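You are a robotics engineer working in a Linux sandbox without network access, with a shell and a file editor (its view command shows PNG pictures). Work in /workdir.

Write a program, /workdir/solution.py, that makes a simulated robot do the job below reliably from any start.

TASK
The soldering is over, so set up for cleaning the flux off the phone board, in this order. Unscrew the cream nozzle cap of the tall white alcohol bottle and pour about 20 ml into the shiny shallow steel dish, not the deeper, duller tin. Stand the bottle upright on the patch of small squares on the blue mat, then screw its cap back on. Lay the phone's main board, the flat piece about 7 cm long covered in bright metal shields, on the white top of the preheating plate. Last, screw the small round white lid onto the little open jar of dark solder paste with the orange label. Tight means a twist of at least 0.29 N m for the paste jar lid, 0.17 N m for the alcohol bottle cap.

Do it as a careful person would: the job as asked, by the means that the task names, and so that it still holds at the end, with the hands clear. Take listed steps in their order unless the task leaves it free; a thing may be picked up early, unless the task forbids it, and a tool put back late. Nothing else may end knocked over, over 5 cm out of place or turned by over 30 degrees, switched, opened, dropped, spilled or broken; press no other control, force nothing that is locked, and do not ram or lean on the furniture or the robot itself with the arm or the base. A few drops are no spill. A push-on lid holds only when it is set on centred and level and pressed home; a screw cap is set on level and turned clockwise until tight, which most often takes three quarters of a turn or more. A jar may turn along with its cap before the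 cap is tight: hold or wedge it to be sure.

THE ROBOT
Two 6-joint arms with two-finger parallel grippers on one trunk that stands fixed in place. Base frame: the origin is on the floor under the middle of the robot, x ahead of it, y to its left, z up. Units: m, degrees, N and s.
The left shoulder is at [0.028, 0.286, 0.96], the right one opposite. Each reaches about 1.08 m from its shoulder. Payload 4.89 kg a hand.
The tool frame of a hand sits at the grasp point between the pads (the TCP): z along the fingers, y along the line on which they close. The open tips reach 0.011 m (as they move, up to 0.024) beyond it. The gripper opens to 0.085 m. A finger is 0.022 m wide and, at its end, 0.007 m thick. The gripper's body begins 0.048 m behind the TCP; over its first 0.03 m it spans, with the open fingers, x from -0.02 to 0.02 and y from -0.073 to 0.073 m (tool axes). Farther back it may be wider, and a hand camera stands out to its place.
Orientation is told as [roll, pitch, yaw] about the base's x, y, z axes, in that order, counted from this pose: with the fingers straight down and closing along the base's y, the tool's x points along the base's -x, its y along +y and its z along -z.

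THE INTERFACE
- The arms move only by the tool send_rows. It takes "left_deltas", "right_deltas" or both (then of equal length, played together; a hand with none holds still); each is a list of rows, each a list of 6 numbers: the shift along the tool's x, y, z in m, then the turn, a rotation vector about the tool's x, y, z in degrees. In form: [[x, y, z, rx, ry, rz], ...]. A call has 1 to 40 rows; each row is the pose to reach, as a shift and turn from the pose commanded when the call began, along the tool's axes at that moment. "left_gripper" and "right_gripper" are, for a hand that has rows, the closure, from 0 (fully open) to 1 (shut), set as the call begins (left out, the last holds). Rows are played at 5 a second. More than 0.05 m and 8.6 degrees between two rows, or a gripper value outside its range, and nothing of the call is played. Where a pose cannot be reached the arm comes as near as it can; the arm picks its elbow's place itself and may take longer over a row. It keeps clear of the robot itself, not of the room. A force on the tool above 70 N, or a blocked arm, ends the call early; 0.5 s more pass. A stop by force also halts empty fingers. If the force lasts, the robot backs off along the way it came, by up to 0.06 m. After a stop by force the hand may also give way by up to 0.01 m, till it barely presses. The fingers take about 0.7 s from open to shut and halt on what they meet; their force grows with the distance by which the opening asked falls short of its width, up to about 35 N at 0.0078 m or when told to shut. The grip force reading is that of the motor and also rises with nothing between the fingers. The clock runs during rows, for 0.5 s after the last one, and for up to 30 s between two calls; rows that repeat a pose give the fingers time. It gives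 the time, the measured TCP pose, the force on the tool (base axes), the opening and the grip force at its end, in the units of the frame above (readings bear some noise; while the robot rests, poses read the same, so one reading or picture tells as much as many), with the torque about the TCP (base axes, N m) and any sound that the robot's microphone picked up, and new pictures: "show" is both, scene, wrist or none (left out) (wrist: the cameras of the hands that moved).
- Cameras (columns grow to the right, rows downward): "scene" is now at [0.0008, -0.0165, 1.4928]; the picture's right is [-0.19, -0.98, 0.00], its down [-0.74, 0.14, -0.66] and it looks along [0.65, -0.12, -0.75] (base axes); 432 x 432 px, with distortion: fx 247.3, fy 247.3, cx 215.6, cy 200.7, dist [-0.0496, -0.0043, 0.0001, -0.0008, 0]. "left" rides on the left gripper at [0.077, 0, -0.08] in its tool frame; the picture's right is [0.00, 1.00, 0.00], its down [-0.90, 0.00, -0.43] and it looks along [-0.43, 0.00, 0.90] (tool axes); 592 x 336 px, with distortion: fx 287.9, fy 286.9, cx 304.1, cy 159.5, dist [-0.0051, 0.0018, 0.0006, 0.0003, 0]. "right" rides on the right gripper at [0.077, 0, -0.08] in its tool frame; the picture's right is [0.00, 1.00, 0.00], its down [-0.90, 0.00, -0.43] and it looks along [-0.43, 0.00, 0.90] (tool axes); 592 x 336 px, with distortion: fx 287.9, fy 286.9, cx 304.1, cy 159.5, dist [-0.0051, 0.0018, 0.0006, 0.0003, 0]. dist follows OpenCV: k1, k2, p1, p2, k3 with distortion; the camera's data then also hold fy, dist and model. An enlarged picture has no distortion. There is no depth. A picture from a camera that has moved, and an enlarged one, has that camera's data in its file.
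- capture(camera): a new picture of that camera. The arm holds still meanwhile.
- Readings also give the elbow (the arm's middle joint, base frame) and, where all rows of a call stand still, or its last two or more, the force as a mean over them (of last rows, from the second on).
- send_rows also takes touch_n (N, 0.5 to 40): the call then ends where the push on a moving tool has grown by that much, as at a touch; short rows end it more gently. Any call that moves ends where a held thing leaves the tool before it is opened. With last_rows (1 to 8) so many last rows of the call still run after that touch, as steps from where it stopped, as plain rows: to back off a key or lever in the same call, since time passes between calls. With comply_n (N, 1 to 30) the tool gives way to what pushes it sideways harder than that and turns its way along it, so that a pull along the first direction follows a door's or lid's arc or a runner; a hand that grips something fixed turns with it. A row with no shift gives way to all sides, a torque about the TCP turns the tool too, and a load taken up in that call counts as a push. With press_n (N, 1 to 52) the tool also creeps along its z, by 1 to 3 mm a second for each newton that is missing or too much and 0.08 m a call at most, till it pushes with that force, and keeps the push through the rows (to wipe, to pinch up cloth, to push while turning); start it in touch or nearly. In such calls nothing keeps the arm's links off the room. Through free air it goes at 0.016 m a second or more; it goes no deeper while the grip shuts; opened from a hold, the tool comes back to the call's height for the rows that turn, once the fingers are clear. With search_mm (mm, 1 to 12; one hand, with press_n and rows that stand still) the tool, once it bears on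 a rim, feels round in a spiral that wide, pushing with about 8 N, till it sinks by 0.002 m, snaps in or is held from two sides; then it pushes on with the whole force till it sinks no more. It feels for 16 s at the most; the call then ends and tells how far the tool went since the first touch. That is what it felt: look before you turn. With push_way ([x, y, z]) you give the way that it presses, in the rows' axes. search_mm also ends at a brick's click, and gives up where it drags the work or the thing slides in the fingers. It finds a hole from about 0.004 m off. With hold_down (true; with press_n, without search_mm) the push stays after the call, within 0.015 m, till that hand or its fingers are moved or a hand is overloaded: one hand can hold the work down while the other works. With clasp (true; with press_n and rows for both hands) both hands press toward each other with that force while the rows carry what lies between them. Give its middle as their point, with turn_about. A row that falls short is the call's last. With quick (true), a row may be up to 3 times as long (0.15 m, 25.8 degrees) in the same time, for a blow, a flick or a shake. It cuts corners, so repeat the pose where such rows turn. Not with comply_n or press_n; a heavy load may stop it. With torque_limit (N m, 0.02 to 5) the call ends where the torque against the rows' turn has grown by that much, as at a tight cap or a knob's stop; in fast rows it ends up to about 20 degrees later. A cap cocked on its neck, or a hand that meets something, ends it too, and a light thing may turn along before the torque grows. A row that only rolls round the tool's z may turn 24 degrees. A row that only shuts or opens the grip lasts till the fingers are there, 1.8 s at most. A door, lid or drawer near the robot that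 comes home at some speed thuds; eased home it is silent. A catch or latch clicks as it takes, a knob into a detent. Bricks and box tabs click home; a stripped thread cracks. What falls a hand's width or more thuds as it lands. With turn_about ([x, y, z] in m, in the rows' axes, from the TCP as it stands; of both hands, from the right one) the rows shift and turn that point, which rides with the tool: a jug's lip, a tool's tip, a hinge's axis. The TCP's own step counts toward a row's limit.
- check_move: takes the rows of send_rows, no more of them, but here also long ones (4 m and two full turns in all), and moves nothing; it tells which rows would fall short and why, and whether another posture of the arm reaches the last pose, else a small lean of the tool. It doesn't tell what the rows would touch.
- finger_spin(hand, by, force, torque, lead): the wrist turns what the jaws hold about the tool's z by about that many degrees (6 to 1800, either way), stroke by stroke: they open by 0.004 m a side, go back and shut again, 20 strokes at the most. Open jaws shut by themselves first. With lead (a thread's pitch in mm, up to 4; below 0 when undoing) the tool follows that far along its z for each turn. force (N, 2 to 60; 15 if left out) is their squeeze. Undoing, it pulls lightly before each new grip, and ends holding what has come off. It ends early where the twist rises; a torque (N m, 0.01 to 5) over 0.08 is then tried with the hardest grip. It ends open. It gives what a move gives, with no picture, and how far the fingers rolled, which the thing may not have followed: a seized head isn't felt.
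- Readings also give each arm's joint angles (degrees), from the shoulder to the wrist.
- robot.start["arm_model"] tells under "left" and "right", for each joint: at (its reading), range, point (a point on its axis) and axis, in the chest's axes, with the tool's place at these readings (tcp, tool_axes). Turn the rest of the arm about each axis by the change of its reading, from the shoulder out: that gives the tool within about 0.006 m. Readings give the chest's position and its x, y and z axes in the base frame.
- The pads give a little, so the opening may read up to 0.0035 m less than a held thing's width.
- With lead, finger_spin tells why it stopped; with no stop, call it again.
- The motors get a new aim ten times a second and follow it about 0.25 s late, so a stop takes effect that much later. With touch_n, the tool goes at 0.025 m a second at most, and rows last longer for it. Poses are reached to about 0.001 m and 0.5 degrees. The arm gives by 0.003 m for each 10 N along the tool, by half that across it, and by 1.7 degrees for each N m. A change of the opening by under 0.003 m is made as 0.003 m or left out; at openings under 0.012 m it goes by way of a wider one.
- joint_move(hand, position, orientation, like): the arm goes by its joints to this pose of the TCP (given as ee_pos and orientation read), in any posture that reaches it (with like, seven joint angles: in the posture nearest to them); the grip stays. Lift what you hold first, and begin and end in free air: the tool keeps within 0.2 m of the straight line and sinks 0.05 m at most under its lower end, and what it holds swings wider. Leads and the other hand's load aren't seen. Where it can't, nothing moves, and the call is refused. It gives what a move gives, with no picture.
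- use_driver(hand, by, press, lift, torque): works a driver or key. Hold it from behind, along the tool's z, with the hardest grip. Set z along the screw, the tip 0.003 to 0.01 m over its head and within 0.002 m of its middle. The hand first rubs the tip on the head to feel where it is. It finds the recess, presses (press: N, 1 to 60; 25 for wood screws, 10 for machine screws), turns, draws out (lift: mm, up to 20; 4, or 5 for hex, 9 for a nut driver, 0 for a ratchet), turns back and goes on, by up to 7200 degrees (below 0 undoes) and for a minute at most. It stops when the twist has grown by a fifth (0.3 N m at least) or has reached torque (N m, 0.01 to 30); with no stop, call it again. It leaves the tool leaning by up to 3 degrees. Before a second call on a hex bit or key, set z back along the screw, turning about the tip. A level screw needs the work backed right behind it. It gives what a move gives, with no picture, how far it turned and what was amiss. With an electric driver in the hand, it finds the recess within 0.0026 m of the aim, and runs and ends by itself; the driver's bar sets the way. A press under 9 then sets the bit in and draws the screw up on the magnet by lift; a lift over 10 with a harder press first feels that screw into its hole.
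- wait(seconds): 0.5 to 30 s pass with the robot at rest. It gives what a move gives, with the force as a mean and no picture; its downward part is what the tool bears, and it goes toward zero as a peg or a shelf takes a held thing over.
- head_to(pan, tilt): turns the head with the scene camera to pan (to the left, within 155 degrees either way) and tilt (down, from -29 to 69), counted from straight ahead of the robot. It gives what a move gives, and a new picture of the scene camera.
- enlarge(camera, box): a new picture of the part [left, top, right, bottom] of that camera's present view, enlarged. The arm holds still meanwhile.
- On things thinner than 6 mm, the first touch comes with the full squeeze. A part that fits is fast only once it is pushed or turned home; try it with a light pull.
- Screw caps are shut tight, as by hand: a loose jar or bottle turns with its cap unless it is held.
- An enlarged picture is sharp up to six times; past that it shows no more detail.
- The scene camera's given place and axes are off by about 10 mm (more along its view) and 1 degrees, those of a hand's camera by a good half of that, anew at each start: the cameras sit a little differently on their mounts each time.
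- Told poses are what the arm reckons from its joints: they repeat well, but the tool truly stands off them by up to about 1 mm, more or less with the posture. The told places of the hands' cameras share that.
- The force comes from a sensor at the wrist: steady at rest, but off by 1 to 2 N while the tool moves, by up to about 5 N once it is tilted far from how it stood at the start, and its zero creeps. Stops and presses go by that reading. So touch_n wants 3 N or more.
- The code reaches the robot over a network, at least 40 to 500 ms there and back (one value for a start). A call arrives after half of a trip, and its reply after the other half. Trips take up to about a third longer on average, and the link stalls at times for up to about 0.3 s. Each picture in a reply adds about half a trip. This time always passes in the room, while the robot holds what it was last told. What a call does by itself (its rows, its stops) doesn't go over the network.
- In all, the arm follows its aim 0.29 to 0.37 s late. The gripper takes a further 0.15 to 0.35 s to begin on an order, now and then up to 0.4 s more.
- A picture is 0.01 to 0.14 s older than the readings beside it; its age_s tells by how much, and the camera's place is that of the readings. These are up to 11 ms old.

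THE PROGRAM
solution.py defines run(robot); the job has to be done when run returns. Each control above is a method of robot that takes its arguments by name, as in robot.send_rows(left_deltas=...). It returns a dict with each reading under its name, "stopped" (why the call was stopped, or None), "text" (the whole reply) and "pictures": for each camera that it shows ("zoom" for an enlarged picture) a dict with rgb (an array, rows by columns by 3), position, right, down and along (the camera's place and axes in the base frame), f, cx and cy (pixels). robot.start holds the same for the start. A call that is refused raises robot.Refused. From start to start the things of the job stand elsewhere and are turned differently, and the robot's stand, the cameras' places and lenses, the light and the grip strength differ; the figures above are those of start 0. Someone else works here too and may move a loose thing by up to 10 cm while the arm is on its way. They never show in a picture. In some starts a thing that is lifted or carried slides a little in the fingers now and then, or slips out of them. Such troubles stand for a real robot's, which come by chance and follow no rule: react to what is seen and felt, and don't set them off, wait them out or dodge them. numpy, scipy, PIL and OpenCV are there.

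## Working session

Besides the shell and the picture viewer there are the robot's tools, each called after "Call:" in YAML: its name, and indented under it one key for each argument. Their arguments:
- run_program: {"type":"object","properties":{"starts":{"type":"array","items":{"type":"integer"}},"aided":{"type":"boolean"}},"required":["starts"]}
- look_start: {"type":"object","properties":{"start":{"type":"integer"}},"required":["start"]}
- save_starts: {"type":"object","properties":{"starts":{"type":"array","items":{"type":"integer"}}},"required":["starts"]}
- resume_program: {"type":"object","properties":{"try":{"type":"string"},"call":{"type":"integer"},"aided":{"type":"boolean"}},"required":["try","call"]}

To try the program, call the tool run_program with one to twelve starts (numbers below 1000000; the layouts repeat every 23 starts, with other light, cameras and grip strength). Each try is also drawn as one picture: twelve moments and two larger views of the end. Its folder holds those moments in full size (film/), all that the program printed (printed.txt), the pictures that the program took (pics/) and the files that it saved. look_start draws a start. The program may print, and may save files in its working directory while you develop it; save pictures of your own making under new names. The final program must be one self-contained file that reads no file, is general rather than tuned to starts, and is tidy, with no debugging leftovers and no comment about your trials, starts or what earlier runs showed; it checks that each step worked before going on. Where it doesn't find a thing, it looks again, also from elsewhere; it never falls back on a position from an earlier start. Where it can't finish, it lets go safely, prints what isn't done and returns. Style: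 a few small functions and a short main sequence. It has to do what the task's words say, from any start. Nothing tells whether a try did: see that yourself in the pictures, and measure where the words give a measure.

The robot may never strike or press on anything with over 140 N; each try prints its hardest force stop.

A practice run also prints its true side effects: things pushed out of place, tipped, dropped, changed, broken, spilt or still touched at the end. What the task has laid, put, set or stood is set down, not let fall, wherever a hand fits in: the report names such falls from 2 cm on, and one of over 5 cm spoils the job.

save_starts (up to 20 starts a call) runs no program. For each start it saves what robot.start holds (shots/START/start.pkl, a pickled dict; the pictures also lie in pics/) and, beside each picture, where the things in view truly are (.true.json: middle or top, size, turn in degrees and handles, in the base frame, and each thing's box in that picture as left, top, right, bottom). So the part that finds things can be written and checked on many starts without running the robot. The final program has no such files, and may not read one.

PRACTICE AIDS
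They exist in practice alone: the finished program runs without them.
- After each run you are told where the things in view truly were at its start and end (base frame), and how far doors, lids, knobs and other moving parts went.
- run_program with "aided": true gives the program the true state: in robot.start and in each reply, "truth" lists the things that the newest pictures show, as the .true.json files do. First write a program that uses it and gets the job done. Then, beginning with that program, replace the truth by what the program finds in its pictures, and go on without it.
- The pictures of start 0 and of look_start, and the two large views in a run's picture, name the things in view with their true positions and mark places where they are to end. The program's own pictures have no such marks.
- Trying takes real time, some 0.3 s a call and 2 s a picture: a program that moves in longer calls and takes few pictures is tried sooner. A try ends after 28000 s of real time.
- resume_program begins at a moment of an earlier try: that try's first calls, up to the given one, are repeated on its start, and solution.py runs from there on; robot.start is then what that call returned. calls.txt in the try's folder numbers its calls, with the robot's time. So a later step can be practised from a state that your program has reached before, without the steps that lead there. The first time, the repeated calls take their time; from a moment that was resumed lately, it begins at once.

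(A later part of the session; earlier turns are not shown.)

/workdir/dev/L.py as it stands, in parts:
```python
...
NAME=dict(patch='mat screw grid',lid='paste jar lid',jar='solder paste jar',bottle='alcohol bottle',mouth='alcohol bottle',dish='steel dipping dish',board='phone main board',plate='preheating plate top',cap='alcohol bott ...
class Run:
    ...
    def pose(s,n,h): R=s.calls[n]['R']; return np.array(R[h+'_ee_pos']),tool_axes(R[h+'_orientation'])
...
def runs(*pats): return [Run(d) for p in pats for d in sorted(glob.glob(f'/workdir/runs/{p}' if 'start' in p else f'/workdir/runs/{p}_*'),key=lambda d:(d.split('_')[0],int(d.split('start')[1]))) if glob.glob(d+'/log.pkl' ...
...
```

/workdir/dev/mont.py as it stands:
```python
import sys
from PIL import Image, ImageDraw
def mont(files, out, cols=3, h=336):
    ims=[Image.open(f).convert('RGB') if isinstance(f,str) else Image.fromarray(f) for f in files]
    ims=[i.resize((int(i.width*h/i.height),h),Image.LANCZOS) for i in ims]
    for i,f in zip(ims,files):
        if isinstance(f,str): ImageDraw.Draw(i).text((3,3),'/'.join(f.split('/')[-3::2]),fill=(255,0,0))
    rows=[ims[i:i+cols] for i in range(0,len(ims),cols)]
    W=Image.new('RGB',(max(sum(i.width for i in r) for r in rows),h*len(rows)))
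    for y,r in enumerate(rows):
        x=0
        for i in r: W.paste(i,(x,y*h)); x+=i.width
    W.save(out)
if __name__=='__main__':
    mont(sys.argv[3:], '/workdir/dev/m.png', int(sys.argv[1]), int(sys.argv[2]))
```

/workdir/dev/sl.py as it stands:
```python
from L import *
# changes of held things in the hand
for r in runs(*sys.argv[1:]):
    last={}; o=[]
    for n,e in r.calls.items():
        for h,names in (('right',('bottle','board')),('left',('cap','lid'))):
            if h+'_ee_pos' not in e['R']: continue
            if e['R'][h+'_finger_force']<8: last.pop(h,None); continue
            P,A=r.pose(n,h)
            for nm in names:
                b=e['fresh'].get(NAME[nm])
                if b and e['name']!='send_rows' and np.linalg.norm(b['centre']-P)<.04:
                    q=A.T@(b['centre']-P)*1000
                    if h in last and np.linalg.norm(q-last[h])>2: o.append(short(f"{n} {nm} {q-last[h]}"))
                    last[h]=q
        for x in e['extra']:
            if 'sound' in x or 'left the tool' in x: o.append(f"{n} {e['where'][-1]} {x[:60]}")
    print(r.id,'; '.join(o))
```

Call:
run_program:
  starts: [81,89,85,110,113,94,97,99,100,101,102,114]
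  aided: true

```text
start 81: the program ran to its end; ended at 584 s after 351 calls; force stops 0; side effects: none; picture: runs/030_start81/film.png
truly, at the start (base frame, m): alcohol bottle middle [0.45, -0.066, 0.803], turned -95.0 degrees; steel dipping dish middle [0.624, -0.066, 0.764], turned -134.0 degrees; mat screw grid top [0.549, 0.074, 0.753], turned -90.0 degrees; phone main board middle [0.514, -0.24, 0.751], turned 38.0 degrees; preheating plate top top [0.805, -0.16, 0.829], turned -90.0 degrees; solder paste jar middle [0.583, 0.093, 0.768], turned 163.0 degrees; preheating plate switch middle [0.717, -0.24, 0.775], turned to -0.0 degrees (shut 0.0, open 44.0); scrap tin middle [0.655, -0.26, 0.768], turned -90.0 degrees; plate temperature dial middle [0.72, -0.184, 0.779], turned to 0.0 degrees (shut 0.0, open 270.0); scrap shield middle [0.655, -0.274, 0.755], turned 0.0 degrees; scrap shield middle [0.667, -0.253, 0.755], turned 120.0 degrees; scrap shield middle [0.643, -0.253, 0.755], turned -120.0 degrees; phone battery middle [0.567, 0.22, 0.76], turned -91.0 degrees; marker pen middle [0.653, 0.172, 0.757], turned -1.0 degrees; opened phone middle [0.579, 0.218, 0.757], turned -91.0 degrees; marker pen cap middle [0.653, 0.222, 0.757], turned -1.0 degrees
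truly, at the end (base frame, m): alcohol bottle middle [0.491, 0.06, 0.806], turned -94.0 degrees; steel dipping dish middle [0.624, -0.066, 0.764], turned -134.0 degrees; mat screw grid top [0.549, 0.074, 0.753], turned -90.0 degrees; phone main board middle [0.801, -0.163, 0.83], turned 91.0 degrees; preheating plate top top [0.805, -0.16, 0.829], turned -90.0 degrees; solder paste jar middle [0.584, 0.087, 0.768], turned 108.0 degrees; focus knob middle [0.611, 0.624, 0.965], turned to -0.2 degrees (shut -300.0, open 300.0); crumpled tissue middle [0.55, 0.39, 0.76]; toothbrush middle [0.475, 0.367, 0.758], turned 129.0 degrees; steel spatula middle [0.558, 0.357, 0.755], turned 128.0 degrees; used wick piece middle [0.501, 0.336, 0.753], turned -90.0 degrees; flux syringe middle [0.512, 0.278, 0.762], turned 118.0 degrees; charging board middle [0.577, 0.314, 0.754], turned -90.0 degrees; grey screwdriver middle [0.479, 0.293, 0.761], turned 125.0 degrees; flux syringe cap middle [0.479, 0.26, 0.762], turned 118.0 degrees; flex cable middle [0.583, 0.289, 0.755], turned -90.0 degrees
truly, parts that move: preheating plate switch turns from 0 (shut) to 44 (open) degrees: -0 at the start, -0 to -0 on the way, -0 at the end; plate temperature dial turns from 0 (shut) to 270 (open) degrees: 0 at the start, 0 to 0 on the way, 0 at the end; focus knob turns from -300 (shut) to 300 (open) degrees: -0.2 at the start, -0.2 to -0.2 on the way, -0.2 at the end; tweezers arm turns from 0 (shut) to 3 (open) degrees: -0 at the start, -0 to -0 on the way, -0 at the end
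The bench is set up.

start 89: the program ran to its end; ended at 613 s after 358 calls; force stops 0; side effects: none; picture: runs/030_start89/film.png
truly, at the start (base frame, m): alcohol bottle middle [0.495, 0.069, 0.803], turned -172.0 degrees; steel dipping dish middle [0.617, 0.03, 0.764], turned -141.0 degrees; mat screw grid top [0.549, 0.174, 0.753], turned -90.0 degrees; phone main board middle [0.5, -0.143, 0.751], turned -58.0 degrees; preheating plate top top [0.805, -0.06, 0.829], turned -90.0 degrees; solder paste jar middle [0.436, 0.146, 0.768], turned -5.0 degrees; scrap tin middle [0.655, -0.16, 0.768], turned -90.0 degrees; preheating plate switch middle [0.717, -0.14, 0.775], turned to -0.0 degrees (shut 0.0, open 44.0); scrap shield middle [0.643, -0.153, 0.755], turned -120.0 degrees; scrap shield middle [0.655, -0.174, 0.755], turned 0.0 degrees; alcohol bottle cap middle [0.495, 0.069, 0.865], turned -172.0 degrees; scrap shield middle [0.667, -0.153, 0.755], turned 120.0 degrees; plate temperature dial middle [0.72, -0.084, 0.779], turned to 0.0 degrees (shut 0.0, open 270.0); phone battery middle [0.567, 0.32, 0.76], turned -91.0 degrees; paste jar lid middle [0.52, 0.24, 0.757], turned -90.0 degrees; plastic pry pick middle [0.495, 0.3, 0.753], turned -90.0 degrees
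truly, at the end (base frame, m): alcohol bottle middle [0.589, 0.157, 0.806], turned -164.0 degrees; steel dipping dish middle [0.617, 0.03, 0.764], turned -141.0 degrees; mat screw grid top [0.549, 0.174, 0.753], turned -90.0 degrees; phone main board middle [0.799, -0.06, 0.83], turned 91.0 degrees; preheating plate top top [0.805, -0.06, 0.829], turned -90.0 degrees; solder paste jar middle [0.436, 0.146, 0.768], turned -54.0 degrees; flux syringe middle [0.512, 0.378, 0.762], turned 118.0 degrees; grey screwdriver middle [0.479, 0.393, 0.761], turned 125.0 degrees; earpiece speaker middle [0.504, 0.348, 0.754], turned -89.0 degrees; phone battery middle [0.567, 0.32, 0.76], turned -91.0 degrees; flex cable middle [0.583, 0.389, 0.755], turned -90.0 degrees; alcohol bottle cap middle [0.589, 0.157, 0.868], turned -71.0 degrees; charging board middle [0.577, 0.414, 0.754], turned -90.0 degrees; opened phone middle [0.579, 0.318, 0.757], turned -91.0 degrees; toothbrush middle [0.475, 0.467, 0.758], turned 129.0 degrees; plastic pry pick middle [0.495, 0.3, 0.753], turned -90.0 degrees
truly, parts that move: preheating plate switch turns from 0 (shut) to 44 (open) degrees: -0 at the start, -0 to -0 on the way, -0 at the end; plate temperature dial turns from 0 (shut) to 270 (open) degrees: 0 at the start, 0 to 0 on the way, 0 at the end; tweezers arm turns from 0 (shut) to 3 (open) degrees: -0 at the start, -0 to -0 on the way, -0 at the end
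The bench is set up.

start 85: the program ran to its end; ended at 630 s after 345 calls; force stops 0; side effects: none; picture: runs/030_start85/film.png
truly, at the start (base frame, m): alcohol bottle middle [0.54, 0.014, 0.803], turned -165.0 degrees; steel dipping dish middle [0.62, 0.029, 0.764], turned 76.0 degrees; mat screw grid top [0.549, 0.174, 0.753], turned -90.0 degrees; phone main board middle [0.45, 0.062, 0.751], turned 61.0 degrees; preheating plate top top [0.805, -0.06, 0.829], turned -90.0 degrees; solder paste jar middle [0.593, 0.179, 0.768], turned -56.0 degrees; phone battery middle [0.567, 0.32, 0.76], turned -91.0 degrees; vibration motor middle [0.631, 0.357, 0.754], turned -90.0 degrees; marker pen cap middle [0.653, 0.322, 0.757], turned -1.0 degrees; opened phone middle [0.579, 0.318, 0.757], turned -91.0 degrees; flex cable middle [0.583, 0.389, 0.755], turned -90.0 degrees; proximity sensor middle [0.634, 0.387, 0.754], turned -90.0 degrees; coin motor middle [0.616, 0.405, 0.754], turned -90.0 degrees; purple screwdriver middle [0.671, 0.303, 0.757], turned 2.0 degrees; tweezers arm middle [0.677, 0.311, 0.757], turned to -0.0 degrees (shut 0.0, open 3.0); solder mask vial middle [0.672, 0.408, 0.759], turned 1.0 degrees
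truly, at the end (base frame, m): alcohol bottle middle [0.495, 0.155, 0.806], turned -159.0 degrees; steel dipping dish middle [0.62, 0.029, 0.764], turned 76.0 degrees; mat screw grid top [0.549, 0.174, 0.753], turned -90.0 degrees; phone main board middle [0.801, -0.061, 0.83], turned 91.0 degrees; preheating plate top top [0.805, -0.06, 0.829], turned -90.0 degrees; solder paste jar middle [0.594, 0.179, 0.768], turned -107.0 degrees; flux syringe middle [0.512, 0.378, 0.762], turned 118.0 degrees; flux syringe cap middle [0.479, 0.36, 0.762], turned 118.0 degrees; grey screwdriver middle [0.479, 0.393, 0.761], turned 125.0 degrees; earpiece speaker middle [0.504, 0.348, 0.754], turned -89.0 degrees; alcohol bottle cap middle [0.495, 0.155, 0.868], turned -45.0 degrees; phone battery middle [0.567, 0.32, 0.76], turned -91.0 degrees; flex cable middle [0.583, 0.389, 0.755], turned -90.0 degrees; opened phone middle [0.579, 0.318, 0.757], turned -91.0 degrees; toothbrush middle [0.475, 0.467, 0.758], turned 129.0 degrees; plastic pry pick middle [0.495, 0.3, 0.753], turned -90.0 degrees
truly, parts that move: tweezers arm turns from 0 (shut) to 3 (open) degrees: -0 at the start, -0 to -0 on the way, -0 at the end; plate temperature dial turns from 0 (shut) to 270 (open) degrees: 0 at the start, 0 to 0 on the way, 0 at the end; preheating plate switch turns from 0 (shut) to 44 (open) degrees: -0 at the start, -0 to -0 on the way, -0 at the end
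The bench is set up.

start 110: the program ran to its end; ended at 180 s after 104 calls; force stops 0; side effects: alcohol bottle/cap tipped; picture: runs/030_start110/film.png
truly, at the start (base frame, m): alcohol bottle middle [0.405, -0.159, 0.803], turned -44.0 degrees; steel dipping dish middle [0.568, -0.058, 0.764], turned 68.0 degrees; mat screw grid top [0.499, 0.124, 0.753], turned -90.0 degrees; phone main board middle [0.476, -0.023, 0.751], turned 20.0 degrees; preheating plate top top [0.755, -0.11, 0.829], turned -90.0 degrees; solder paste jar middle [0.543, 0.184, 0.768], turned -131.0 degrees; preheating plate switch middle [0.667, -0.19, 0.775], turned to -0.0 degrees (shut 0.0, open 44.0); scrap shield middle [0.605, -0.224, 0.755], turned 0.0 degrees; scrap tin middle [0.605, -0.21, 0.768], turned -90.0 degrees; scrap shield middle [0.617, -0.203, 0.755], turned 120.0 degrees; scrap shield middle [0.593, -0.203, 0.755], turned -120.0 degrees; marker pen middle [0.603, 0.222, 0.757], turned -1.0 degrees; plate temperature dial middle [0.67, -0.134, 0.779], turned to 0.0 degrees (shut 0.0, open 270.0); iron stand middle [0.685, 0.215, 0.772], turned -90.0 degrees; paste jar lid middle [0.47, 0.19, 0.757], turned -90.0 degrees; tweezers arm middle [0.627, 0.261, 0.757], turned to -0.0 degrees (shut 0.0, open 3.0)
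truly, at the end (base frame, m): alcohol bottle middle [0.406, -0.16, 0.803], turned -44.0 degrees; steel dipping dish middle [0.568, -0.058, 0.764], turned 68.0 degrees; mat screw grid top [0.499, 0.124, 0.753], turned -90.0 degrees; phone main board middle [0.476, -0.023, 0.751], turned 20.0 degrees; preheating plate top top [0.755, -0.11, 0.829], turned -90.0 degrees; solder paste jar middle [0.543, 0.184, 0.768], turned -131.0 degrees; steel spatula middle [0.508, 0.407, 0.755], turned 128.0 degrees; charging board middle [0.527, 0.364, 0.754], turned -90.0 degrees; crumpled tissue middle [0.5, 0.44, 0.76]; flux syringe middle [0.462, 0.328, 0.762], turned 118.0 degrees; flex cable middle [0.533, 0.339, 0.755], turned -90.0 degrees; toothbrush middle [0.425, 0.417, 0.758], turned 129.0 degrees; shield plate middle [0.607, 0.403, 0.754], turned -90.0 degrees; loudspeaker module middle [0.596, 0.442, 0.754], turned -90.0 degrees; phone battery middle [0.517, 0.27, 0.76], turned -91.0 degrees; grey screwdriver middle [0.429, 0.343, 0.761], turned 125.0 degrees
truly, parts that move: preheating plate switch turns from 0 (shut) to 44 (open) degrees: -0 at the start, -0 to -0 on the way, -0 at the end; plate temperature dial turns from 0 (shut) to 270 (open) degrees: 0 at the start, 0 to 0 on the way, 0 at the end; tweezers arm turns from 0 (shut) to 3 (open) degrees: -0 at the start, -0 to -0 on the way, -0 at the end
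Stopped: stopped in row 20 (left hand): the held thing left the tool; the commanded pose is now the measured one. Not done: pour, stand bottle, cap bottle, lay board, close jar
AT 95 ['pour:623', 'line_up:603', 'travel:383', 'move:374', '<genexpr>:374', 'follow:365', 'play:325']

start 113: the program ran to its end; ended at 681 s after 341 calls; force stops 0; side effects: none; picture: runs/030_start113/film.png
truly, at the start (base frame, m): alcohol bottle middle [0.519, -0.133, 0.803], turned -39.0 degrees; steel dipping dish middle [0.68, 0.01, 0.764], turned -10.0 degrees; mat screw grid top [0.599, 0.174, 0.753], turned -90.0 degrees; phone main board middle [0.585, -0.137, 0.751], turned 166.0 degrees; preheating plate top top [0.855, -0.06, 0.829], turned -90.0 degrees; solder paste jar middle [0.654, 0.229, 0.768], turned -141.0 degrees; paste jar lid middle [0.57, 0.24, 0.757], turned -90.0 degrees; plastic pry pick middle [0.545, 0.3, 0.753], turned -90.0 degrees; stencil case middle [0.512, 0.3, 0.754], turned -90.0 degrees; phone battery middle [0.617, 0.32, 0.76], turned -91.0 degrees; opened phone middle [0.629, 0.318, 0.757], turned -91.0 degrees; flux syringe cap middle [0.529, 0.36, 0.762], turned 118.0 degrees; earpiece speaker middle [0.554, 0.348, 0.754], turned -89.0 degrees; flux syringe middle [0.562, 0.378, 0.762], turned 118.0 degrees; grey screwdriver middle [0.529, 0.393, 0.761], turned 125.0 degrees; marker pen middle [0.703, 0.272, 0.757], turned -1.0 degrees
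truly, at the end (base frame, m): alcohol bottle middle [0.602, 0.155, 0.806], turned -19.0 degrees; steel dipping dish middle [0.68, 0.01, 0.764], turned -10.0 degrees; mat screw grid top [0.599, 0.174, 0.753], turned -90.0 degrees; phone main board middle [0.853, -0.064, 0.83], turned 91.0 degrees; preheating plate top top [0.855, -0.06, 0.829], turned -90.0 degrees; solder paste jar middle [0.654, 0.229, 0.768], turned 162.0 degrees; grey screwdriver middle [0.529, 0.393, 0.761], turned 125.0 degrees; flux syringe cap middle [0.529, 0.36, 0.762], turned 118.0 degrees; flux syringe middle [0.562, 0.378, 0.762], turned 118.0 degrees; earpiece speaker middle [0.554, 0.348, 0.754], turned -89.0 degrees; toothbrush middle [0.525, 0.467, 0.758], turned 129.0 degrees; stencil case middle [0.512, 0.3, 0.754], turned -90.0 degrees; alcohol bottle cap middle [0.602, 0.155, 0.868], turned 77.0 degrees; plastic pry pick middle [0.545, 0.3, 0.753], turned -90.0 degrees; phone battery middle [0.617, 0.32, 0.76], turned -91.0 degrees; flex cable middle [0.633, 0.389, 0.755], turned -90.0 degrees
truly, parts that move: plate temperature dial turns from 0 (shut) to 270 (open) degrees: 0 at the start, 0 to 0 on the way, 0 at the end; preheating plate switch turns from 0 (shut) to 44 (open) degrees: -0 at the start, -0 to -0 on the way, -0 at the end; tweezers arm turns from 0 (shut) to 3 (open) degrees: -0 at the start, -0 to -0 on the way, -0 at the end
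The bench is set up.

start 94: the program ran to its end; ended at 440 s after 271 calls; force stops 0; side effects: none; picture: runs/030_start94/film.png
truly, at the start (base frame, m): alcohol bottle middle [0.453, -0.032, 0.803], turned 75.0 degrees; steel dipping dish middle [0.646, -0.078, 0.764], turned 130.0 degrees; mat screw grid top [0.549, 0.124, 0.753], turned -90.0 degrees; phone main board middle [0.575, 0.013, 0.751], turned 175.0 degrees; preheating plate top top [0.805, -0.11, 0.829], turned -90.0 degrees; solder paste jar middle [0.459, 0.108, 0.768], turned 164.0 degrees; alcohol bottle cap middle [0.453, -0.032, 0.865], turned 75.0 degrees; paste jar lid middle [0.52, 0.19, 0.757], turned -90.0 degrees; phone battery middle [0.567, 0.27, 0.76], turned -91.0 degrees; opened phone middle [0.579, 0.268, 0.757], turned -91.0 degrees; plastic pry pick middle [0.495, 0.25, 0.753], turned -90.0 degrees; marker pen middle [0.653, 0.222, 0.757], turned -1.0 degrees; earpiece speaker middle [0.504, 0.298, 0.754], turned -89.0 degrees; stencil case middle [0.462, 0.25, 0.754], turned -90.0 degrees; scrap tin middle [0.655, -0.21, 0.768], turned -90.0 degrees; marker pen cap middle [0.653, 0.272, 0.757], turned -1.0 degrees
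truly, at the end (base frame, m): alcohol bottle middle [0.55, 0.101, 0.806], turned 77.0 degrees; steel dipping dish middle [0.646, -0.078, 0.764], turned 130.0 degrees; mat screw grid top [0.549, 0.124, 0.753], turned -90.0 degrees; phone main board middle [0.752, -0.107, 0.83], turned 88.0 degrees; preheating plate top top [0.805, -0.11, 0.829], turned -90.0 degrees; solder paste jar middle [0.459, 0.108, 0.768], turned 164.0 degrees; flux syringe middle [0.512, 0.328, 0.762], turned 118.0 degrees; grey screwdriver middle [0.479, 0.343, 0.761], turned 125.0 degrees; toothbrush middle [0.475, 0.417, 0.758], turned 129.0 degrees; crumpled tissue middle [0.55, 0.44, 0.76]; phone battery middle [0.567, 0.27, 0.76], turned -91.0 degrees; opened phone middle [0.579, 0.268, 0.757], turned -91.0 degrees; plastic pry pick middle [0.495, 0.25, 0.753], turned -90.0 degrees; focus knob middle [0.611, 0.674, 0.965], turned to -0.2 degrees (shut -300.0, open 300.0); stencil case middle [0.462, 0.25, 0.754], turned -90.0 degrees; marker pen cap middle [0.653, 0.272, 0.757], turned -1.0 degrees
truly, parts that move: plate temperature dial turns from 0 (shut) to 270 (open) degrees: 0 at the start, 0 to 0 on the way, 0 at the end; preheating plate switch turns from 0 (shut) to 44 (open) degrees: -0 at the start, -0 to -0 on the way, -0 at the end; tweezers arm turns from 0 (shut) to 3 (open) degrees: -0 at the start, -0 to -0 on the way, -0 at the end; focus knob turns from -300 (shut) to 300 (open) degrees: -0.2 at the start, -0.2 to -0.2 on the way, -0.2 at the end; microscope head slides from -20 (shut) to 20 (open) mm: -0 at the start, -0 to -0 on the way, -0 at the end
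Stopped: the board is not to be seen. Not done: lay board, close jar
AT 265 ['lay_board:743', 'carry_board:727', 'slide_board:706', 'approach:498', 'find:480', 'check:35']

start 97: the program ran to its end; ended at 727 s after 373 calls; force stops 0; side effects: none; picture: runs/030_start97/film.png
truly, at the start (base frame, m): alcohol bottle middle [0.433, -0.089, 0.803], turned -21.0 degrees; steel dipping dish middle [0.611, -0.041, 0.764], turned -105.0 degrees; mat screw grid top [0.549, 0.124, 0.753], turned -90.0 degrees; phone main board middle [0.489, -0.151, 0.751], turned -43.0 degrees; preheating plate top top [0.805, -0.11, 0.829], turned -90.0 degrees; solder paste jar middle [0.592, 0.14, 0.768], turned 8.0 degrees; alcohol bottle cap middle [0.433, -0.089, 0.865], turned -21.0 degrees; paste jar lid middle [0.52, 0.19, 0.757], turned -90.0 degrees; phone battery middle [0.567, 0.27, 0.76], turned -91.0 degrees; plastic pry pick middle [0.495, 0.25, 0.753], turned -90.0 degrees; stencil case middle [0.462, 0.25, 0.754], turned -90.0 degrees; opened phone middle [0.579, 0.268, 0.757], turned -91.0 degrees; flux syringe cap middle [0.479, 0.31, 0.762], turned 118.0 degrees; earpiece speaker middle [0.504, 0.298, 0.754], turned -89.0 degrees; flux syringe middle [0.512, 0.328, 0.762], turned 118.0 degrees; grey screwdriver middle [0.479, 0.343, 0.761], turned 125.0 degrees
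truly, at the end (base frame, m): alcohol bottle middle [0.491, 0.108, 0.806], turned -20.0 degrees; steel dipping dish middle [0.611, -0.041, 0.764], turned -105.0 degrees; mat screw grid top [0.549, 0.124, 0.753], turned -90.0 degrees; phone main board middle [0.799, -0.107, 0.83], turned 91.0 degrees; preheating plate top top [0.805, -0.11, 0.829], turned -90.0 degrees; solder paste jar middle [0.593, 0.141, 0.768], turned -34.0 degrees; flux syringe middle [0.512, 0.328, 0.762], turned 118.0 degrees; used wick piece middle [0.501, 0.386, 0.753], turned -90.0 degrees; crumpled tissue middle [0.55, 0.44, 0.76]; toothbrush middle [0.475, 0.417, 0.758], turned 129.0 degrees; grey screwdriver middle [0.479, 0.343, 0.761], turned 125.0 degrees; flux syringe cap middle [0.479, 0.31, 0.762], turned 118.0 degrees; charging board middle [0.577, 0.364, 0.754], turned -90.0 degrees; flex cable middle [0.583, 0.339, 0.755], turned -90.0 degrees; earpiece speaker middle [0.504, 0.298, 0.754], turned -89.0 degrees; phone battery middle [0.567, 0.27, 0.76], turned -91.0 degrees
truly, parts that move: plate temperature dial turns from 0 (shut) to 270 (open) degrees: 0 at the start, 0 to 0 on the way, 0 at the end; preheating plate switch turns from 0 (shut) to 44 (open) degrees: -0 at the start, -0 to -0 on the way, -0 at the end; tweezers arm turns from 0 (shut) to 3 (open) degrees: -0 at the start, -0 to -0 on the way, -0 at the end; focus knob turns from -300 (shut) to 300 (open) degrees: -0.2 at the start, -0.2 to -0.2 on the way, -0.2 at the end
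The bench is set up.

start 99: the program ran to its end; ended at 556 s after 331 calls; force stops 0; side effects: none; picture: runs/030_start99/film.png
truly, at the start (base frame, m): alcohol bottle middle [0.427, 0.012, 0.803], turned 141.0 degrees; steel dipping dish middle [0.589, -0.084, 0.764], turned -170.0 degrees; mat screw grid top [0.499, 0.124, 0.753], turned -90.0 degrees; phone main board middle [0.515, -0.165, 0.751], turned 127.0 degrees; preheating plate top top [0.755, -0.11, 0.829], turned -90.0 degrees; solder paste jar middle [0.439, 0.128, 0.768], turned -176.0 degrees; alcohol bottle cap middle [0.427, 0.012, 0.865], turned 141.0 degrees; paste jar lid middle [0.47, 0.19, 0.757], turned -90.0 degrees; marker pen middle [0.603, 0.222, 0.757], turned -1.0 degrees; phone battery middle [0.517, 0.27, 0.76], turned -91.0 degrees; opened phone middle [0.529, 0.268, 0.757], turned -91.0 degrees; marker pen cap middle [0.603, 0.272, 0.757], turned -1.0 degrees; purple screwdriver middle [0.621, 0.253, 0.757], turned 2.0 degrees; plastic pry pick middle [0.445, 0.25, 0.753], turned -90.0 degrees; tweezers arm middle [0.627, 0.261, 0.757], turned to -0.0 degrees (shut 0.0, open 3.0); tweezers middle [0.627, 0.268, 0.754], turned -177.0 degrees
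truly, at the end (base frame, m): alcohol bottle middle [0.551, 0.107, 0.806], turned 140.0 degrees; steel dipping dish middle [0.589, -0.084, 0.764], turned -170.0 degrees; mat screw grid top [0.499, 0.124, 0.753], turned -90.0 degrees; phone main board middle [0.748, -0.107, 0.83], turned 91.0 degrees; preheating plate top top [0.755, -0.11, 0.829], turned -90.0 degrees; solder paste jar middle [0.438, 0.128, 0.768], turned 132.0 degrees; crumpled tissue middle [0.5, 0.44, 0.76]; flux syringe middle [0.462, 0.328, 0.762], turned 118.0 degrees; flex cable middle [0.533, 0.339, 0.755], turned -90.0 degrees; toothbrush middle [0.425, 0.417, 0.758], turned 129.0 degrees; vibration motor middle [0.581, 0.307, 0.754], turned -90.0 degrees; grey screwdriver middle [0.429, 0.343, 0.761], turned 125.0 degrees; phone battery middle [0.517, 0.27, 0.76], turned -91.0 degrees; focus knob middle [0.561, 0.674, 0.965], turned to -0.2 degrees (shut -300.0, open 300.0); earpiece speaker middle [0.454, 0.298, 0.754], turned -89.0 degrees; opened phone middle [0.529, 0.268, 0.757], turned -91.0 degrees
truly, parts that move: tweezers arm turns from 0 (shut) to 3 (open) degrees: -0 at the start, -0 to -0 on the way, -0 at the end; plate temperature dial turns from 0 (shut) to 270 (open) degrees: 0 at the start, 0 to 0 on the way, 0 at the end; preheating plate switch turns from 0 (shut) to 44 (open) degrees: -0 at the start, -0 to -0 on the way, -0 at the end; focus knob turns from -300 (shut) to 300 (open) degrees: -0.2 at the start, -0.2 to -0.2 on the way, -0.2 at the end
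The bench is set up.

start 100: the program ran to its end; ended at 654 s after 351 calls; force stops 0; side effects: none; picture: runs/030_start100/film.png
truly, at the start (base frame, m): alcohol bottle middle [0.465, -0.048, 0.803], turned 159.0 degrees; steel dipping dish middle [0.548, -0.143, 0.764], turned -130.0 degrees; mat screw grid top [0.549, 0.174, 0.753], turned -90.0 degrees; phone main board middle [0.426, -0.119, 0.751], turned 132.0 degrees; preheating plate top top [0.805, -0.06, 0.829], turned -90.0 degrees; solder paste jar middle [0.44, 0.156, 0.768], turned 5.0 degrees; alcohol bottle cap middle [0.465, -0.048, 0.865], turned 159.0 degrees; phone battery middle [0.567, 0.32, 0.76], turned -91.0 degrees; opened phone middle [0.579, 0.318, 0.757], turned -91.0 degrees; flux syringe middle [0.512, 0.378, 0.762], turned 118.0 degrees; paste jar lid middle [0.52, 0.24, 0.757], turned -90.0 degrees; marker pen cap middle [0.653, 0.322, 0.757], turned -1.0 degrees; vibration motor middle [0.631, 0.357, 0.754], turned -90.0 degrees; earpiece speaker middle [0.504, 0.348, 0.754], turned -89.0 degrees; flex cable middle [0.583, 0.389, 0.755], turned -90.0 degrees; plastic pry pick middle [0.495, 0.3, 0.753], turned -90.0 degrees
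truly, at the end (base frame, m): alcohol bottle middle [0.598, 0.165, 0.806], turned 172.0 degrees; steel dipping dish middle [0.548, -0.143, 0.764], turned -130.0 degrees; mat screw grid top [0.549, 0.174, 0.753], turned -90.0 degrees; phone main board middle [0.797, -0.059, 0.83], turned 91.0 degrees; preheating plate top top [0.805, -0.06, 0.829], turned -90.0 degrees; solder paste jar middle [0.44, 0.155, 0.768], turned -36.0 degrees; flux syringe middle [0.512, 0.378, 0.762], turned 118.0 degrees; grey screwdriver middle [0.479, 0.393, 0.761], turned 125.0 degrees; earpiece speaker middle [0.504, 0.348, 0.754], turned -89.0 degrees; alcohol bottle cap middle [0.598, 0.165, 0.868], turned -6.0 degrees; phone battery middle [0.567, 0.32, 0.76], turned -91.0 degrees; flex cable middle [0.583, 0.389, 0.755], turned -90.0 degrees; opened phone middle [0.579, 0.318, 0.757], turned -91.0 degrees; plastic pry pick middle [0.495, 0.3, 0.753], turned -90.0 degrees; toothbrush middle [0.475, 0.467, 0.758], turned 129.0 degrees; crumpled tissue middle [0.55, 0.49, 0.76]
truly, parts that move: plate temperature dial turns from 0 (shut) to 270 (open) degrees: 0 at the start, 0 to 0 on the way, 0 at the end; preheating plate switch turns from 0 (shut) to 44 (open) degrees: -0 at the start, -0 to -0 on the way, -0 at the end; tweezers arm turns from 0 (shut) to 3 (open) degrees: -0 at the start, -0 to -0 on the way, -0 at the end
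The bench is set up.

start 101: the program ran to its end; ended at 584 s after 356 calls; force stops 0; side effects: none; picture: runs/030_start101/film.png
truly, at the start (base frame, m): alcohol bottle middle [0.538, 0.07, 0.803], turned -177.0 degrees; steel dipping dish middle [0.565, -0.062, 0.764], turned 170.0 degrees; mat screw grid top [0.549, 0.174, 0.753], turned -90.0 degrees; phone main board middle [0.47, -0.06, 0.751], turned -44.0 degrees; preheating plate top top [0.805, -0.06, 0.829], turned -90.0 degrees; solder paste jar middle [0.455, 0.146, 0.768], turned 55.0 degrees; phone battery middle [0.567, 0.32, 0.76], turned -91.0 degrees; flux syringe middle [0.512, 0.378, 0.762], turned 118.0 degrees; opened phone middle [0.579, 0.318, 0.757], turned -91.0 degrees; flux syringe cap middle [0.479, 0.36, 0.762], turned 118.0 degrees; flex cable middle [0.583, 0.389, 0.755], turned -90.0 degrees; earpiece speaker middle [0.504, 0.348, 0.754], turned -89.0 degrees; charging board middle [0.577, 0.414, 0.754], turned -90.0 degrees; grey screwdriver middle [0.478, 0.393, 0.761], turned 125.0 degrees; vibration motor middle [0.631, 0.357, 0.754], turned -90.0 degrees; plastic pry pick middle [0.495, 0.3, 0.753], turned -90.0 degrees
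truly, at the end (base frame, m): alcohol bottle middle [0.598, 0.16, 0.806], turned -163.0 degrees; steel dipping dish middle [0.565, -0.062, 0.764], turned 170.0 degrees; mat screw grid top [0.549, 0.174, 0.753], turned -90.0 degrees; phone main board middle [0.797, -0.06, 0.83], turned 90.0 degrees; preheating plate top top [0.805, -0.06, 0.829], turned -90.0 degrees; solder paste jar middle [0.455, 0.145, 0.768], turned 2.0 degrees; flux syringe middle [0.512, 0.378, 0.762], turned 118.0 degrees; grey screwdriver middle [0.478, 0.393, 0.761], turned 125.0 degrees; earpiece speaker middle [0.504, 0.348, 0.754], turned -89.0 degrees; phone battery middle [0.567, 0.32, 0.76], turned -91.0 degrees; flex cable middle [0.583, 0.389, 0.755], turned -90.0 degrees; alcohol bottle cap middle [0.598, 0.16, 0.868], turned -74.0 degrees; charging board middle [0.577, 0.414, 0.754], turned -90.0 degrees; steel spatula middle [0.558, 0.457, 0.755], turned 128.0 degrees; opened phone middle [0.579, 0.318, 0.757], turned -91.0 degrees; plastic pry pick middle [0.495, 0.3, 0.753], turned -90.0 degrees
truly, parts that move: plate temperature dial turns from 0 (shut) to 270 (open) degrees: 0 at the start, 0 to 0 on the way, 0 at the end; preheating plate switch turns from 0 (shut) to 44 (open) degrees: -0 at the start, -0 to -0 on the way, -0 at the end; tweezers arm turns from 0 (shut) to 3 (open) degrees: -0 at the start, -0 to -0 on the way, -0 at the end
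The bench is set up.

start 102: the program ran to its end; ended at 674 s after 354 calls; force stops 0; side effects: none; picture: runs/030_start102/film.png
truly, at the start (base frame, m): alcohol bottle middle [0.38, -0.072, 0.803], turned 25.0 degrees; steel dipping dish middle [0.563, -0.102, 0.764], turned -120.0 degrees; mat screw grid top [0.499, 0.074, 0.753], turned -90.0 degrees; phone main board middle [0.514, -0.246, 0.751], turned -146.0 degrees; preheating plate top top [0.755, -0.16, 0.829], turned -90.0 degrees; solder paste jar middle [0.55, 0.094, 0.768], turned -33.0 degrees; scrap tin middle [0.605, -0.26, 0.768], turned -90.0 degrees; scrap shield middle [0.605, -0.274, 0.755], turned 0.0 degrees; preheating plate switch middle [0.667, -0.24, 0.775], turned to -0.0 degrees (shut 0.0, open 44.0); scrap shield middle [0.617, -0.253, 0.755], turned 120.0 degrees; scrap shield middle [0.593, -0.253, 0.755], turned -120.0 degrees; marker pen middle [0.603, 0.172, 0.757], turned -1.0 degrees; iron stand middle [0.685, 0.165, 0.772], turned -90.0 degrees; tweezers arm middle [0.627, 0.211, 0.757], turned to -0.0 degrees (shut 0.0, open 3.0); purple screwdriver middle [0.621, 0.203, 0.757], turned 2.0 degrees; marker pen cap middle [0.603, 0.222, 0.757], turned -1.0 degrees
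truly, at the end (base frame, m): alcohol bottle middle [0.442, 0.053, 0.806], turned 15.0 degrees; steel dipping dish middle [0.563, -0.102, 0.764], turned -120.0 degrees; mat screw grid top [0.499, 0.074, 0.753], turned -90.0 degrees; phone main board middle [0.745, -0.161, 0.83], turned 91.0 degrees; preheating plate top top [0.755, -0.16, 0.829], turned -90.0 degrees; solder paste jar middle [0.55, 0.095, 0.768], turned -89.0 degrees; focus knob middle [0.561, 0.624, 0.965], turned to -0.2 degrees (shut -300.0, open 300.0); crumpled tissue middle [0.5, 0.39, 0.76]; charging board middle [0.527, 0.314, 0.754], turned -90.0 degrees; toothbrush middle [0.425, 0.367, 0.758], turned 129.0 degrees; used wick piece middle [0.451, 0.336, 0.753], turned -90.0 degrees; flex cable middle [0.533, 0.289, 0.755], turned -90.0 degrees; flux syringe middle [0.462, 0.278, 0.762], turned 118.0 degrees; steel pry card middle [0.596, 0.435, 0.753], turned -89.0 degrees; black screwdriver middle [0.544, 0.534, 0.768], turned -174.0 degrees; proximity sensor middle [0.584, 0.287, 0.754], turned -90.0 degrees
truly, parts that move: preheating plate switch turns from 0 (shut) to 44 (open) degrees: -0 at the start, -0 to -0 on the way, -0 at the end; tweezers arm turns from 0 (shut) to 3 (open) degrees: -0 at the start, -0 to -0 on the way, -0 at the end; focus knob turns from -300 (shut) to 300 (open) degrees: -0.2 at the start, -0.2 to -0.2 on the way, -0.2 at the end; plate temperature dial turns from 0 (shut) to 270 (open) degrees: 0 at the start, 0 to 0 on the way, 0 at the end; soldering station switch turns from 0 (shut) to 44 (open) degrees: -0 at the start, -0 to -0 on the way, -0 at the end
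The bench is set up.

start 114: the program ran to its end; ended at 602 s after 345 calls; force stops 0; side effects: none; picture: runs/030_start114/film.png
truly, at the start (base frame, m): alcohol bottle middle [0.461, -0.159, 0.803], turned 68.0 degrees; steel dipping dish middle [0.641, 0.016, 0.764], turned -156.0 degrees; mat screw grid top [0.549, 0.124, 0.753], turned -90.0 degrees; phone main board middle [0.452, -0.003, 0.751], turned -152.0 degrees; preheating plate top top [0.805, -0.11, 0.829], turned -90.0 degrees; solder paste jar middle [0.617, 0.123, 0.768], turned -82.0 degrees; preheating plate switch middle [0.717, -0.19, 0.775], turned to -0.0 degrees (shut 0.0, open 44.0); scrap tin middle [0.655, -0.21, 0.768], turned -90.0 degrees; scrap shield middle [0.655, -0.224, 0.755], turned 0.0 degrees; scrap shield middle [0.667, -0.203, 0.755], turned 120.0 degrees; scrap shield middle [0.643, -0.203, 0.755], turned -120.0 degrees; plate temperature dial middle [0.72, -0.134, 0.779], turned to 0.0 degrees (shut 0.0, open 270.0); alcohol bottle cap middle [0.461, -0.159, 0.865], turned 68.0 degrees; preheating plate middle [0.804, -0.11, 0.789], turned -90.0 degrees; paste jar lid middle [0.52, 0.19, 0.757], turned -90.0 degrees; phone battery middle [0.567, 0.27, 0.76], turned -91.0 degrees
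truly, at the end (base frame, m): alcohol bottle middle [0.493, 0.108, 0.806], turned 73.0 degrees; steel dipping dish middle [0.641, 0.016, 0.764], turned -156.0 degrees; mat screw grid top [0.549, 0.124, 0.753], turned -90.0 degrees; phone main board middle [0.799, -0.111, 0.83], turned 90.0 degrees; preheating plate top top [0.805, -0.11, 0.829], turned -90.0 degrees; solder paste jar middle [0.618, 0.123, 0.768], turned -132.0 degrees; flux syringe middle [0.512, 0.328, 0.762], turned 118.0 degrees; grey screwdriver middle [0.479, 0.343, 0.761], turned 125.0 degrees; toothbrush middle [0.475, 0.417, 0.758], turned 129.0 degrees; crumpled tissue middle [0.55, 0.44, 0.76]; flux syringe cap middle [0.479, 0.31, 0.762], turned 118.0 degrees; charging board middle [0.577, 0.364, 0.754], turned -90.0 degrees; flex cable middle [0.583, 0.339, 0.755], turned -90.0 degrees; earpiece speaker middle [0.504, 0.298, 0.754], turned -89.0 degrees; phone battery middle [0.567, 0.27, 0.76], turned -91.0 degrees; opened phone middle [0.579, 0.268, 0.757], turned -91.0 degrees
truly, parts that move: preheating plate switch turns from 0 (shut) to 44 (open) degrees: -0 at the start, -0 to -0 on the way, -0 at the end; plate temperature dial turns from 0 (shut) to 270 (open) degrees: 0 at the start, 0 to 0 on the way, 0 at the end; tweezers arm turns from 0 (shut) to 3 (open) degrees: -0 at the start, -0 to -0 on the way, -0 at the end; focus knob turns from -300 (shut) to 300 (open) degrees: -0.2 at the start, -0.2 to -0.2 on the way, -0.2 at the end
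The bench is set up.
```

```bash
cd /workdir/dev; python L.py 030_start110 80 97 cap | cut -c1-150; python - <<'E'
from L import *
r=runs('030_start110')[0]
for n in range(84,105):
    e=r.calls[n]; b=e['fresh'].get(NAME['cap']); 
    if b: P,A=r.pose(n,'left'); print(n,b['centre'],b.get('tilt'),A.T@(b['centre']-P)*1000)
    x=[l for l in e['extra'] if 'joints allow' not in l]
    if x: print(n,x)
E
python L.py 030_start94 236 257 board | cut -c1-150; python sl.py 030 | cut -c1-200
```

```text
030_start110
80 t130 open_bottle:565 l [402.4 -160.6 872.3] [ -0.3 -0.3 -125.6] F[0.6 -0.1 0.5] Tz 0.0 w33.1/0.0 
81 t132 open_bottle:565 l [403.3 -161.2 872.4] [ -0.1 -0.3 -125.6] F[2.1 -1.6 0.3] Tz -0.01 w24.8/39.8 {left: 0.85} 
82 t136 open_bottle:565 l [404.4 -160.2 873.2] [-0.1 -0.6 -35.7] F[6.1 -1.8 0.3] Tz -0.01 w24.8/39.7 
83 t138 open_bottle:565 l [402.7 -160.5 875.3] [ 0. -0.5 -35.7] F[2.3 -0.1 -0.3] Tz 0.0 w24.5/40.2 {tn: 4} STOP 5 (left
84 t139 open_bottle:565 r [405.2 -165.8 805.9] [ 0.7 65.8 -80.4] F[-9.1 -8.5 -4.4] Tz -0.85 w38.9/39.7 
85 t140 open_bottle:565 l [404.2 -160.5 872.6] [-0.2 -0.2 -35.7] F[4.1 0. 1.5] Tz -0.01 w24.5/39.8 
86 t141 open_bottle:565 l [403.2 -160.6 872.5] [-0.2 -0.2 -35.7] F[0.8 0. 0.5] Tz 0.0 w33.1/0.1 {left: 0.61} 
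87 t144 open_bottle:565 l [403.4 -160.3 872.3] [ -0.5 -0.6 -126.1] F[0.5 -0.5 0.5] Tz 0.0 w33.1/0.0 
88 t146 open_bottle:565 l [403.4 -160.4 872.3] [ -0.5 -0.6 -126.] F[0.5 -0.5 0.6] Tz 0.0 w24.8/39.6 {left: 0.85} 
89 t150 open_bottle:565 l [403.7 -160.1 872.9] [-0.1 -0.4 -35.8] F[3.4 0. 0.5] Tz -0.01 w24.8/39.7 
90 t152 open_bottle:565 l [403.6 -159.9 881.4] [-0.2 -0.3 -36.] F[0.5 0.4 0.1] Tz 0.0 w24.8/39.6 {tn: 4} 
91 t154 open_bottle:565 l [403.9 -160. 949.8] [-0.2 -0.3 -36.] F[0. 0.2 -0.9] Tz -0.02 w24.8/40.3 
92 t155 open_bottle:567 l [385.5 -41.6 969.4] [-0.3 0.1 -36.] F[0.7 -0.5 0.4] Tz -0.01 w24.8/39.7 
93 t155 open_bottle:568 look r [406.2 -166.2 805.6] [ 0. 65.8 -81.1] F[-5.4 -7.9 -4.8] Tz -0.82 w38.9/39.9 
       cap [385. -41. 967.] 50.0 1
93 ? mouth span 0.006 err [-0.5 0.5] turn 0 score 0.57 cpu 0.0
94 t160 pour:623 l [520.3 131. 969.3] [0.8 59. 86.2] F[-0.6 0.9 4.] Tz 0.12 w12.4/0.1 STOP 20 (lef
95 t161 pour:623 r [406. -166.3 805.6] [ 0. 65.8 -81.1] F[-5.9 -8.8 -5.3] Tz -0.93 w38.9/40.1 
96 t162 let_go:890 r [406.1 -166.3 805.1] [ 0. 65.8 -81.1] F[-5.5 -8.4 -4.6] Tz -0.88 w38.9/39.6 {tn: 4} STOP 3 (righ
97 t163 let_go:890 l [520.4 130.9 969.2] [0.9 59. 86.3] F[-0.6 0.9 4.] Tz 0.14 w12.4/0.0 
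84 [0.402, -0.159, 0.871] 0 [2.  0.4 4.3]
85 [0.403, -0.159, 0.869] 0 [1.9 0.5 3.6]
86 [0.404, -0.159, 0.869] 1 [0.3 1.8 3.5]
87 [0.404, -0.159, 0.869] 1 [ 1.4 -0.3  3.3]
88 [0.404, -0.159, 0.869] 1 [ 1.5 -0.3  3.3]
89 [0.403, -0.159, 0.87] 1 [1.2 0.5 2.9]
90 [0.403, -0.159, 0.878] 1 [1.  0.4 3.4]
91 [0.403, -0.159, 0.947] 1 [1.3 0.3 2.8]
92 [0.385, -0.041, 0.966] 1 [0.8 0.2 3.4]
93 [0.385, -0.041, 0.967] 1 [0.8 0.2 2.4]
93 ['taken']
94 [0.571, 0.152, 0.762] 111 [-190.2  -50.4   85.2]
94 ['heard: thud', 'stopped in row 20 (left hand): the held thing left the tool; the commanded pose is now the measured one']
95 [0.571, 0.152, 0.762] 111 [-190.2  -50.5   85. ]
96 [0.571, 0.152, 0.762] 111 [-190.1  -50.5   85.1]
96 ["stopped in row 3 (right hand): the force on the tool changed by as much as was asked; the commanded pose now lies on the row's line, as far along as the tool got"]
97 [0.571, 0.152, 0.762] 111 [-190.1  -50.5   85.1]
98 [0.571, 0.152, 0.762] 111 [-190.1  -50.5   85.1]
99 [0.571, 0.152, 0.762] 111 [-190.1  -50.5   85.1]
100 [0.571, 0.152, 0.762] 111 [-190.1  -50.4   85. ]
101 [0.571, 0.152, 0.762] 111 [-190.2  -50.5   85. ]
102 [0.571, 0.152, 0.762] 111 [-190.1  -50.5   85.1]
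103 [0.571, 0.152, 0.762] 111 [-190.8  -48.   205.9]
030_start94
236 t386 lay_board:743 r [386.7 -1.2 782.7] [0.1 -0.1 0.2] F[0.1 -0.7 0.3] Tz 0.0 w39.5/27.4 
237 t387 lay_board:743 r [406.9 -1. 807.9] [0.1 -0.1 0.2] F[0.4 -0.5 -0.1] Tz 0.0 w39.5/35.8 
238 t388 lay_board:743 r [406.1 -1.3 879.2] [0.1 -0.1 0.2] F[0.5 -0.7 0.3] Tz -0.01 w39.5/35.3 
239 t392 lay_board:743 r [780.5 -107.2 879.3] [0.3 8.1 0.2] F[-1.5 0.7 1.8] Tz -0.01 w39.5/34.4 
240 t393 lay_board:743 r [780.5 -107.5 879.3] [0.2 7.9 0.2] F[-0.6 0. 1.] Tz 0.0 w39.5/34.7 
241 t394 lay_board:743 r [781.1 -107.3 864.2] [0.3 7.9 0.2] F[-0.3 -0.2 3.8] Tz 0.01 w39.5/34.9 {tn: 5} 
242 t398 lay_board:743 r [781.9 -107.2 853.] [0.2 7.7 0.1] F[1. -0.3 1.] Tz 0.0 w39.5/33.5 {tn: 4} STOP 17 (rig
243 t399 lay_board:743 l [520.4 380.3 1040.1] [-0.2 -0.2 0.2] F[0.8 -0.1 -0.4] Tz -0.03 w40.3/0.1 
244 t400 lay_board:744 r [780.8 -107.2 852.8] [0.2 7.7 0.1] F[0.2 -0.7 0.6] Tz -0.01 w54.9/0.0 {right: 0.35} 
245 t402 lay_board:745 r [780.7 -107.2 949.8] [0.2 7.7 0.1] F[0.1 -0.5 0.1] Tz -0.02 w54.9/0.0 
246 t403 lay_board:746 r [806.7 -107.8 949.5] [0.1 0.3 0.1] F[0.3 -0.7 0.1] Tz 0.0 w54.9/0.1 
247 t404 lay_board:746 r [806.6 -107.9 949.7] [0.1 0.2 0.1] F[0.1 -0.7 -0.1] Tz 0.01 w54.9/0.1 
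248 t404 lay_board:746 look r [806.6 -107.9 949.7] [0.1 0.2 0.1] F[0.1 -0.7 -0.1] Tz 0.01 w54.9/0.1 
       board [ 752. -107.  830.] 88.0 180
248 ? board span 0.025 err [30.6 -13.8] turn 269 score 0.32 cpu 0.1
249 t405 lay_board:743 r [806.6 -107.8 949.8] [0.1 0.2 0.1] F[0.2 -0.6 -0.1] Tz 0.01 w47.9/0.0 {right: 0.44} 
250 t408 lay_board:743 r [411.7 -1.7 950.6] [0.1 0. 1.6] F[0.7 -0.9 0.1] Tz 0.01 w47.9/0.0 
251 t410 lay_board:743 r [411.5 -1.7 860.9] [0.1 0.2 1.6] F[0.8 -0.7 -0.4] Tz 0.0 w47.9/0.0 
252 t410 lay_board:743 look r [411.5 -1.7 860.9] [0.1 0.2 1.6] F[0.8 -0.7 -0.4] Tz 0.0 w47.9/0.0 
       board [ 752. -107.  830.] 88.0 180
252 ? board span 0.012 err [-352.5 113.4] turn 266 score 0.15 cpu 0.0
252 ? board span 0.13 err [-284.1 234.2] turn 346 score 0.32 cpu 0.7
253 t412 lay_board:743 r [411.6 -1.4 951.1] [0.2 0.1 1.6] F[0.8 -0.7 -0.1] Tz -0.01 w47.9/0.1 
254 t414 lay_board:743 r [471.7 -1.1 1020.4] [0.2 0.2 1.6] F[0.5 -0.4 -0.2] Tz 0.0 w47.9/0.0 
255 t414 lay_board:743 r [472.2 -1.1 1020.9] [0.2 0.2 1.6] F[0.3 -0.8 -0.3] Tz 0.0 w47.9/0.1 
256 t414 lay_board:743 look r [472.2 -1.1 1020.9] [0.2 0.2 1.6] F[0.3 -0.8 -0.3] Tz 0.0 w47.9/0.1 
       board [ 752. -107.  830.] 88.0 180
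257 t416 lay_board:743 r [411.9 58.6 1021.7] [0.1 0.1 1.6] F[0.8 -0.4 0.] Tz 0.01 w47.9/0.0 
030_start81 
030_start85 144 bottle [-2.6 0.3 -2.4]
030_start89 
030_start94 134 cap [0.2 -2.3 0.1]
030_start97 90 cap [0.4 -0.4 -3.3]; 138 cap [0.2 -0.3 -3.7]; 235 play:316 stopped in row 1 (right hand): the held thing left the tool;
030_start99 
030_start100 102 bottle [-2.8 -0. -1.6]
030_start101 
030_start102 152 cap [-0.2 -0.6 -4.2]; 156 bottle [-3.3 -0.6 -3.3]
030_start110 94 play:316 stopped in row 20 (left hand): the held thing left the tool;
030_start113 
030_start114 
```

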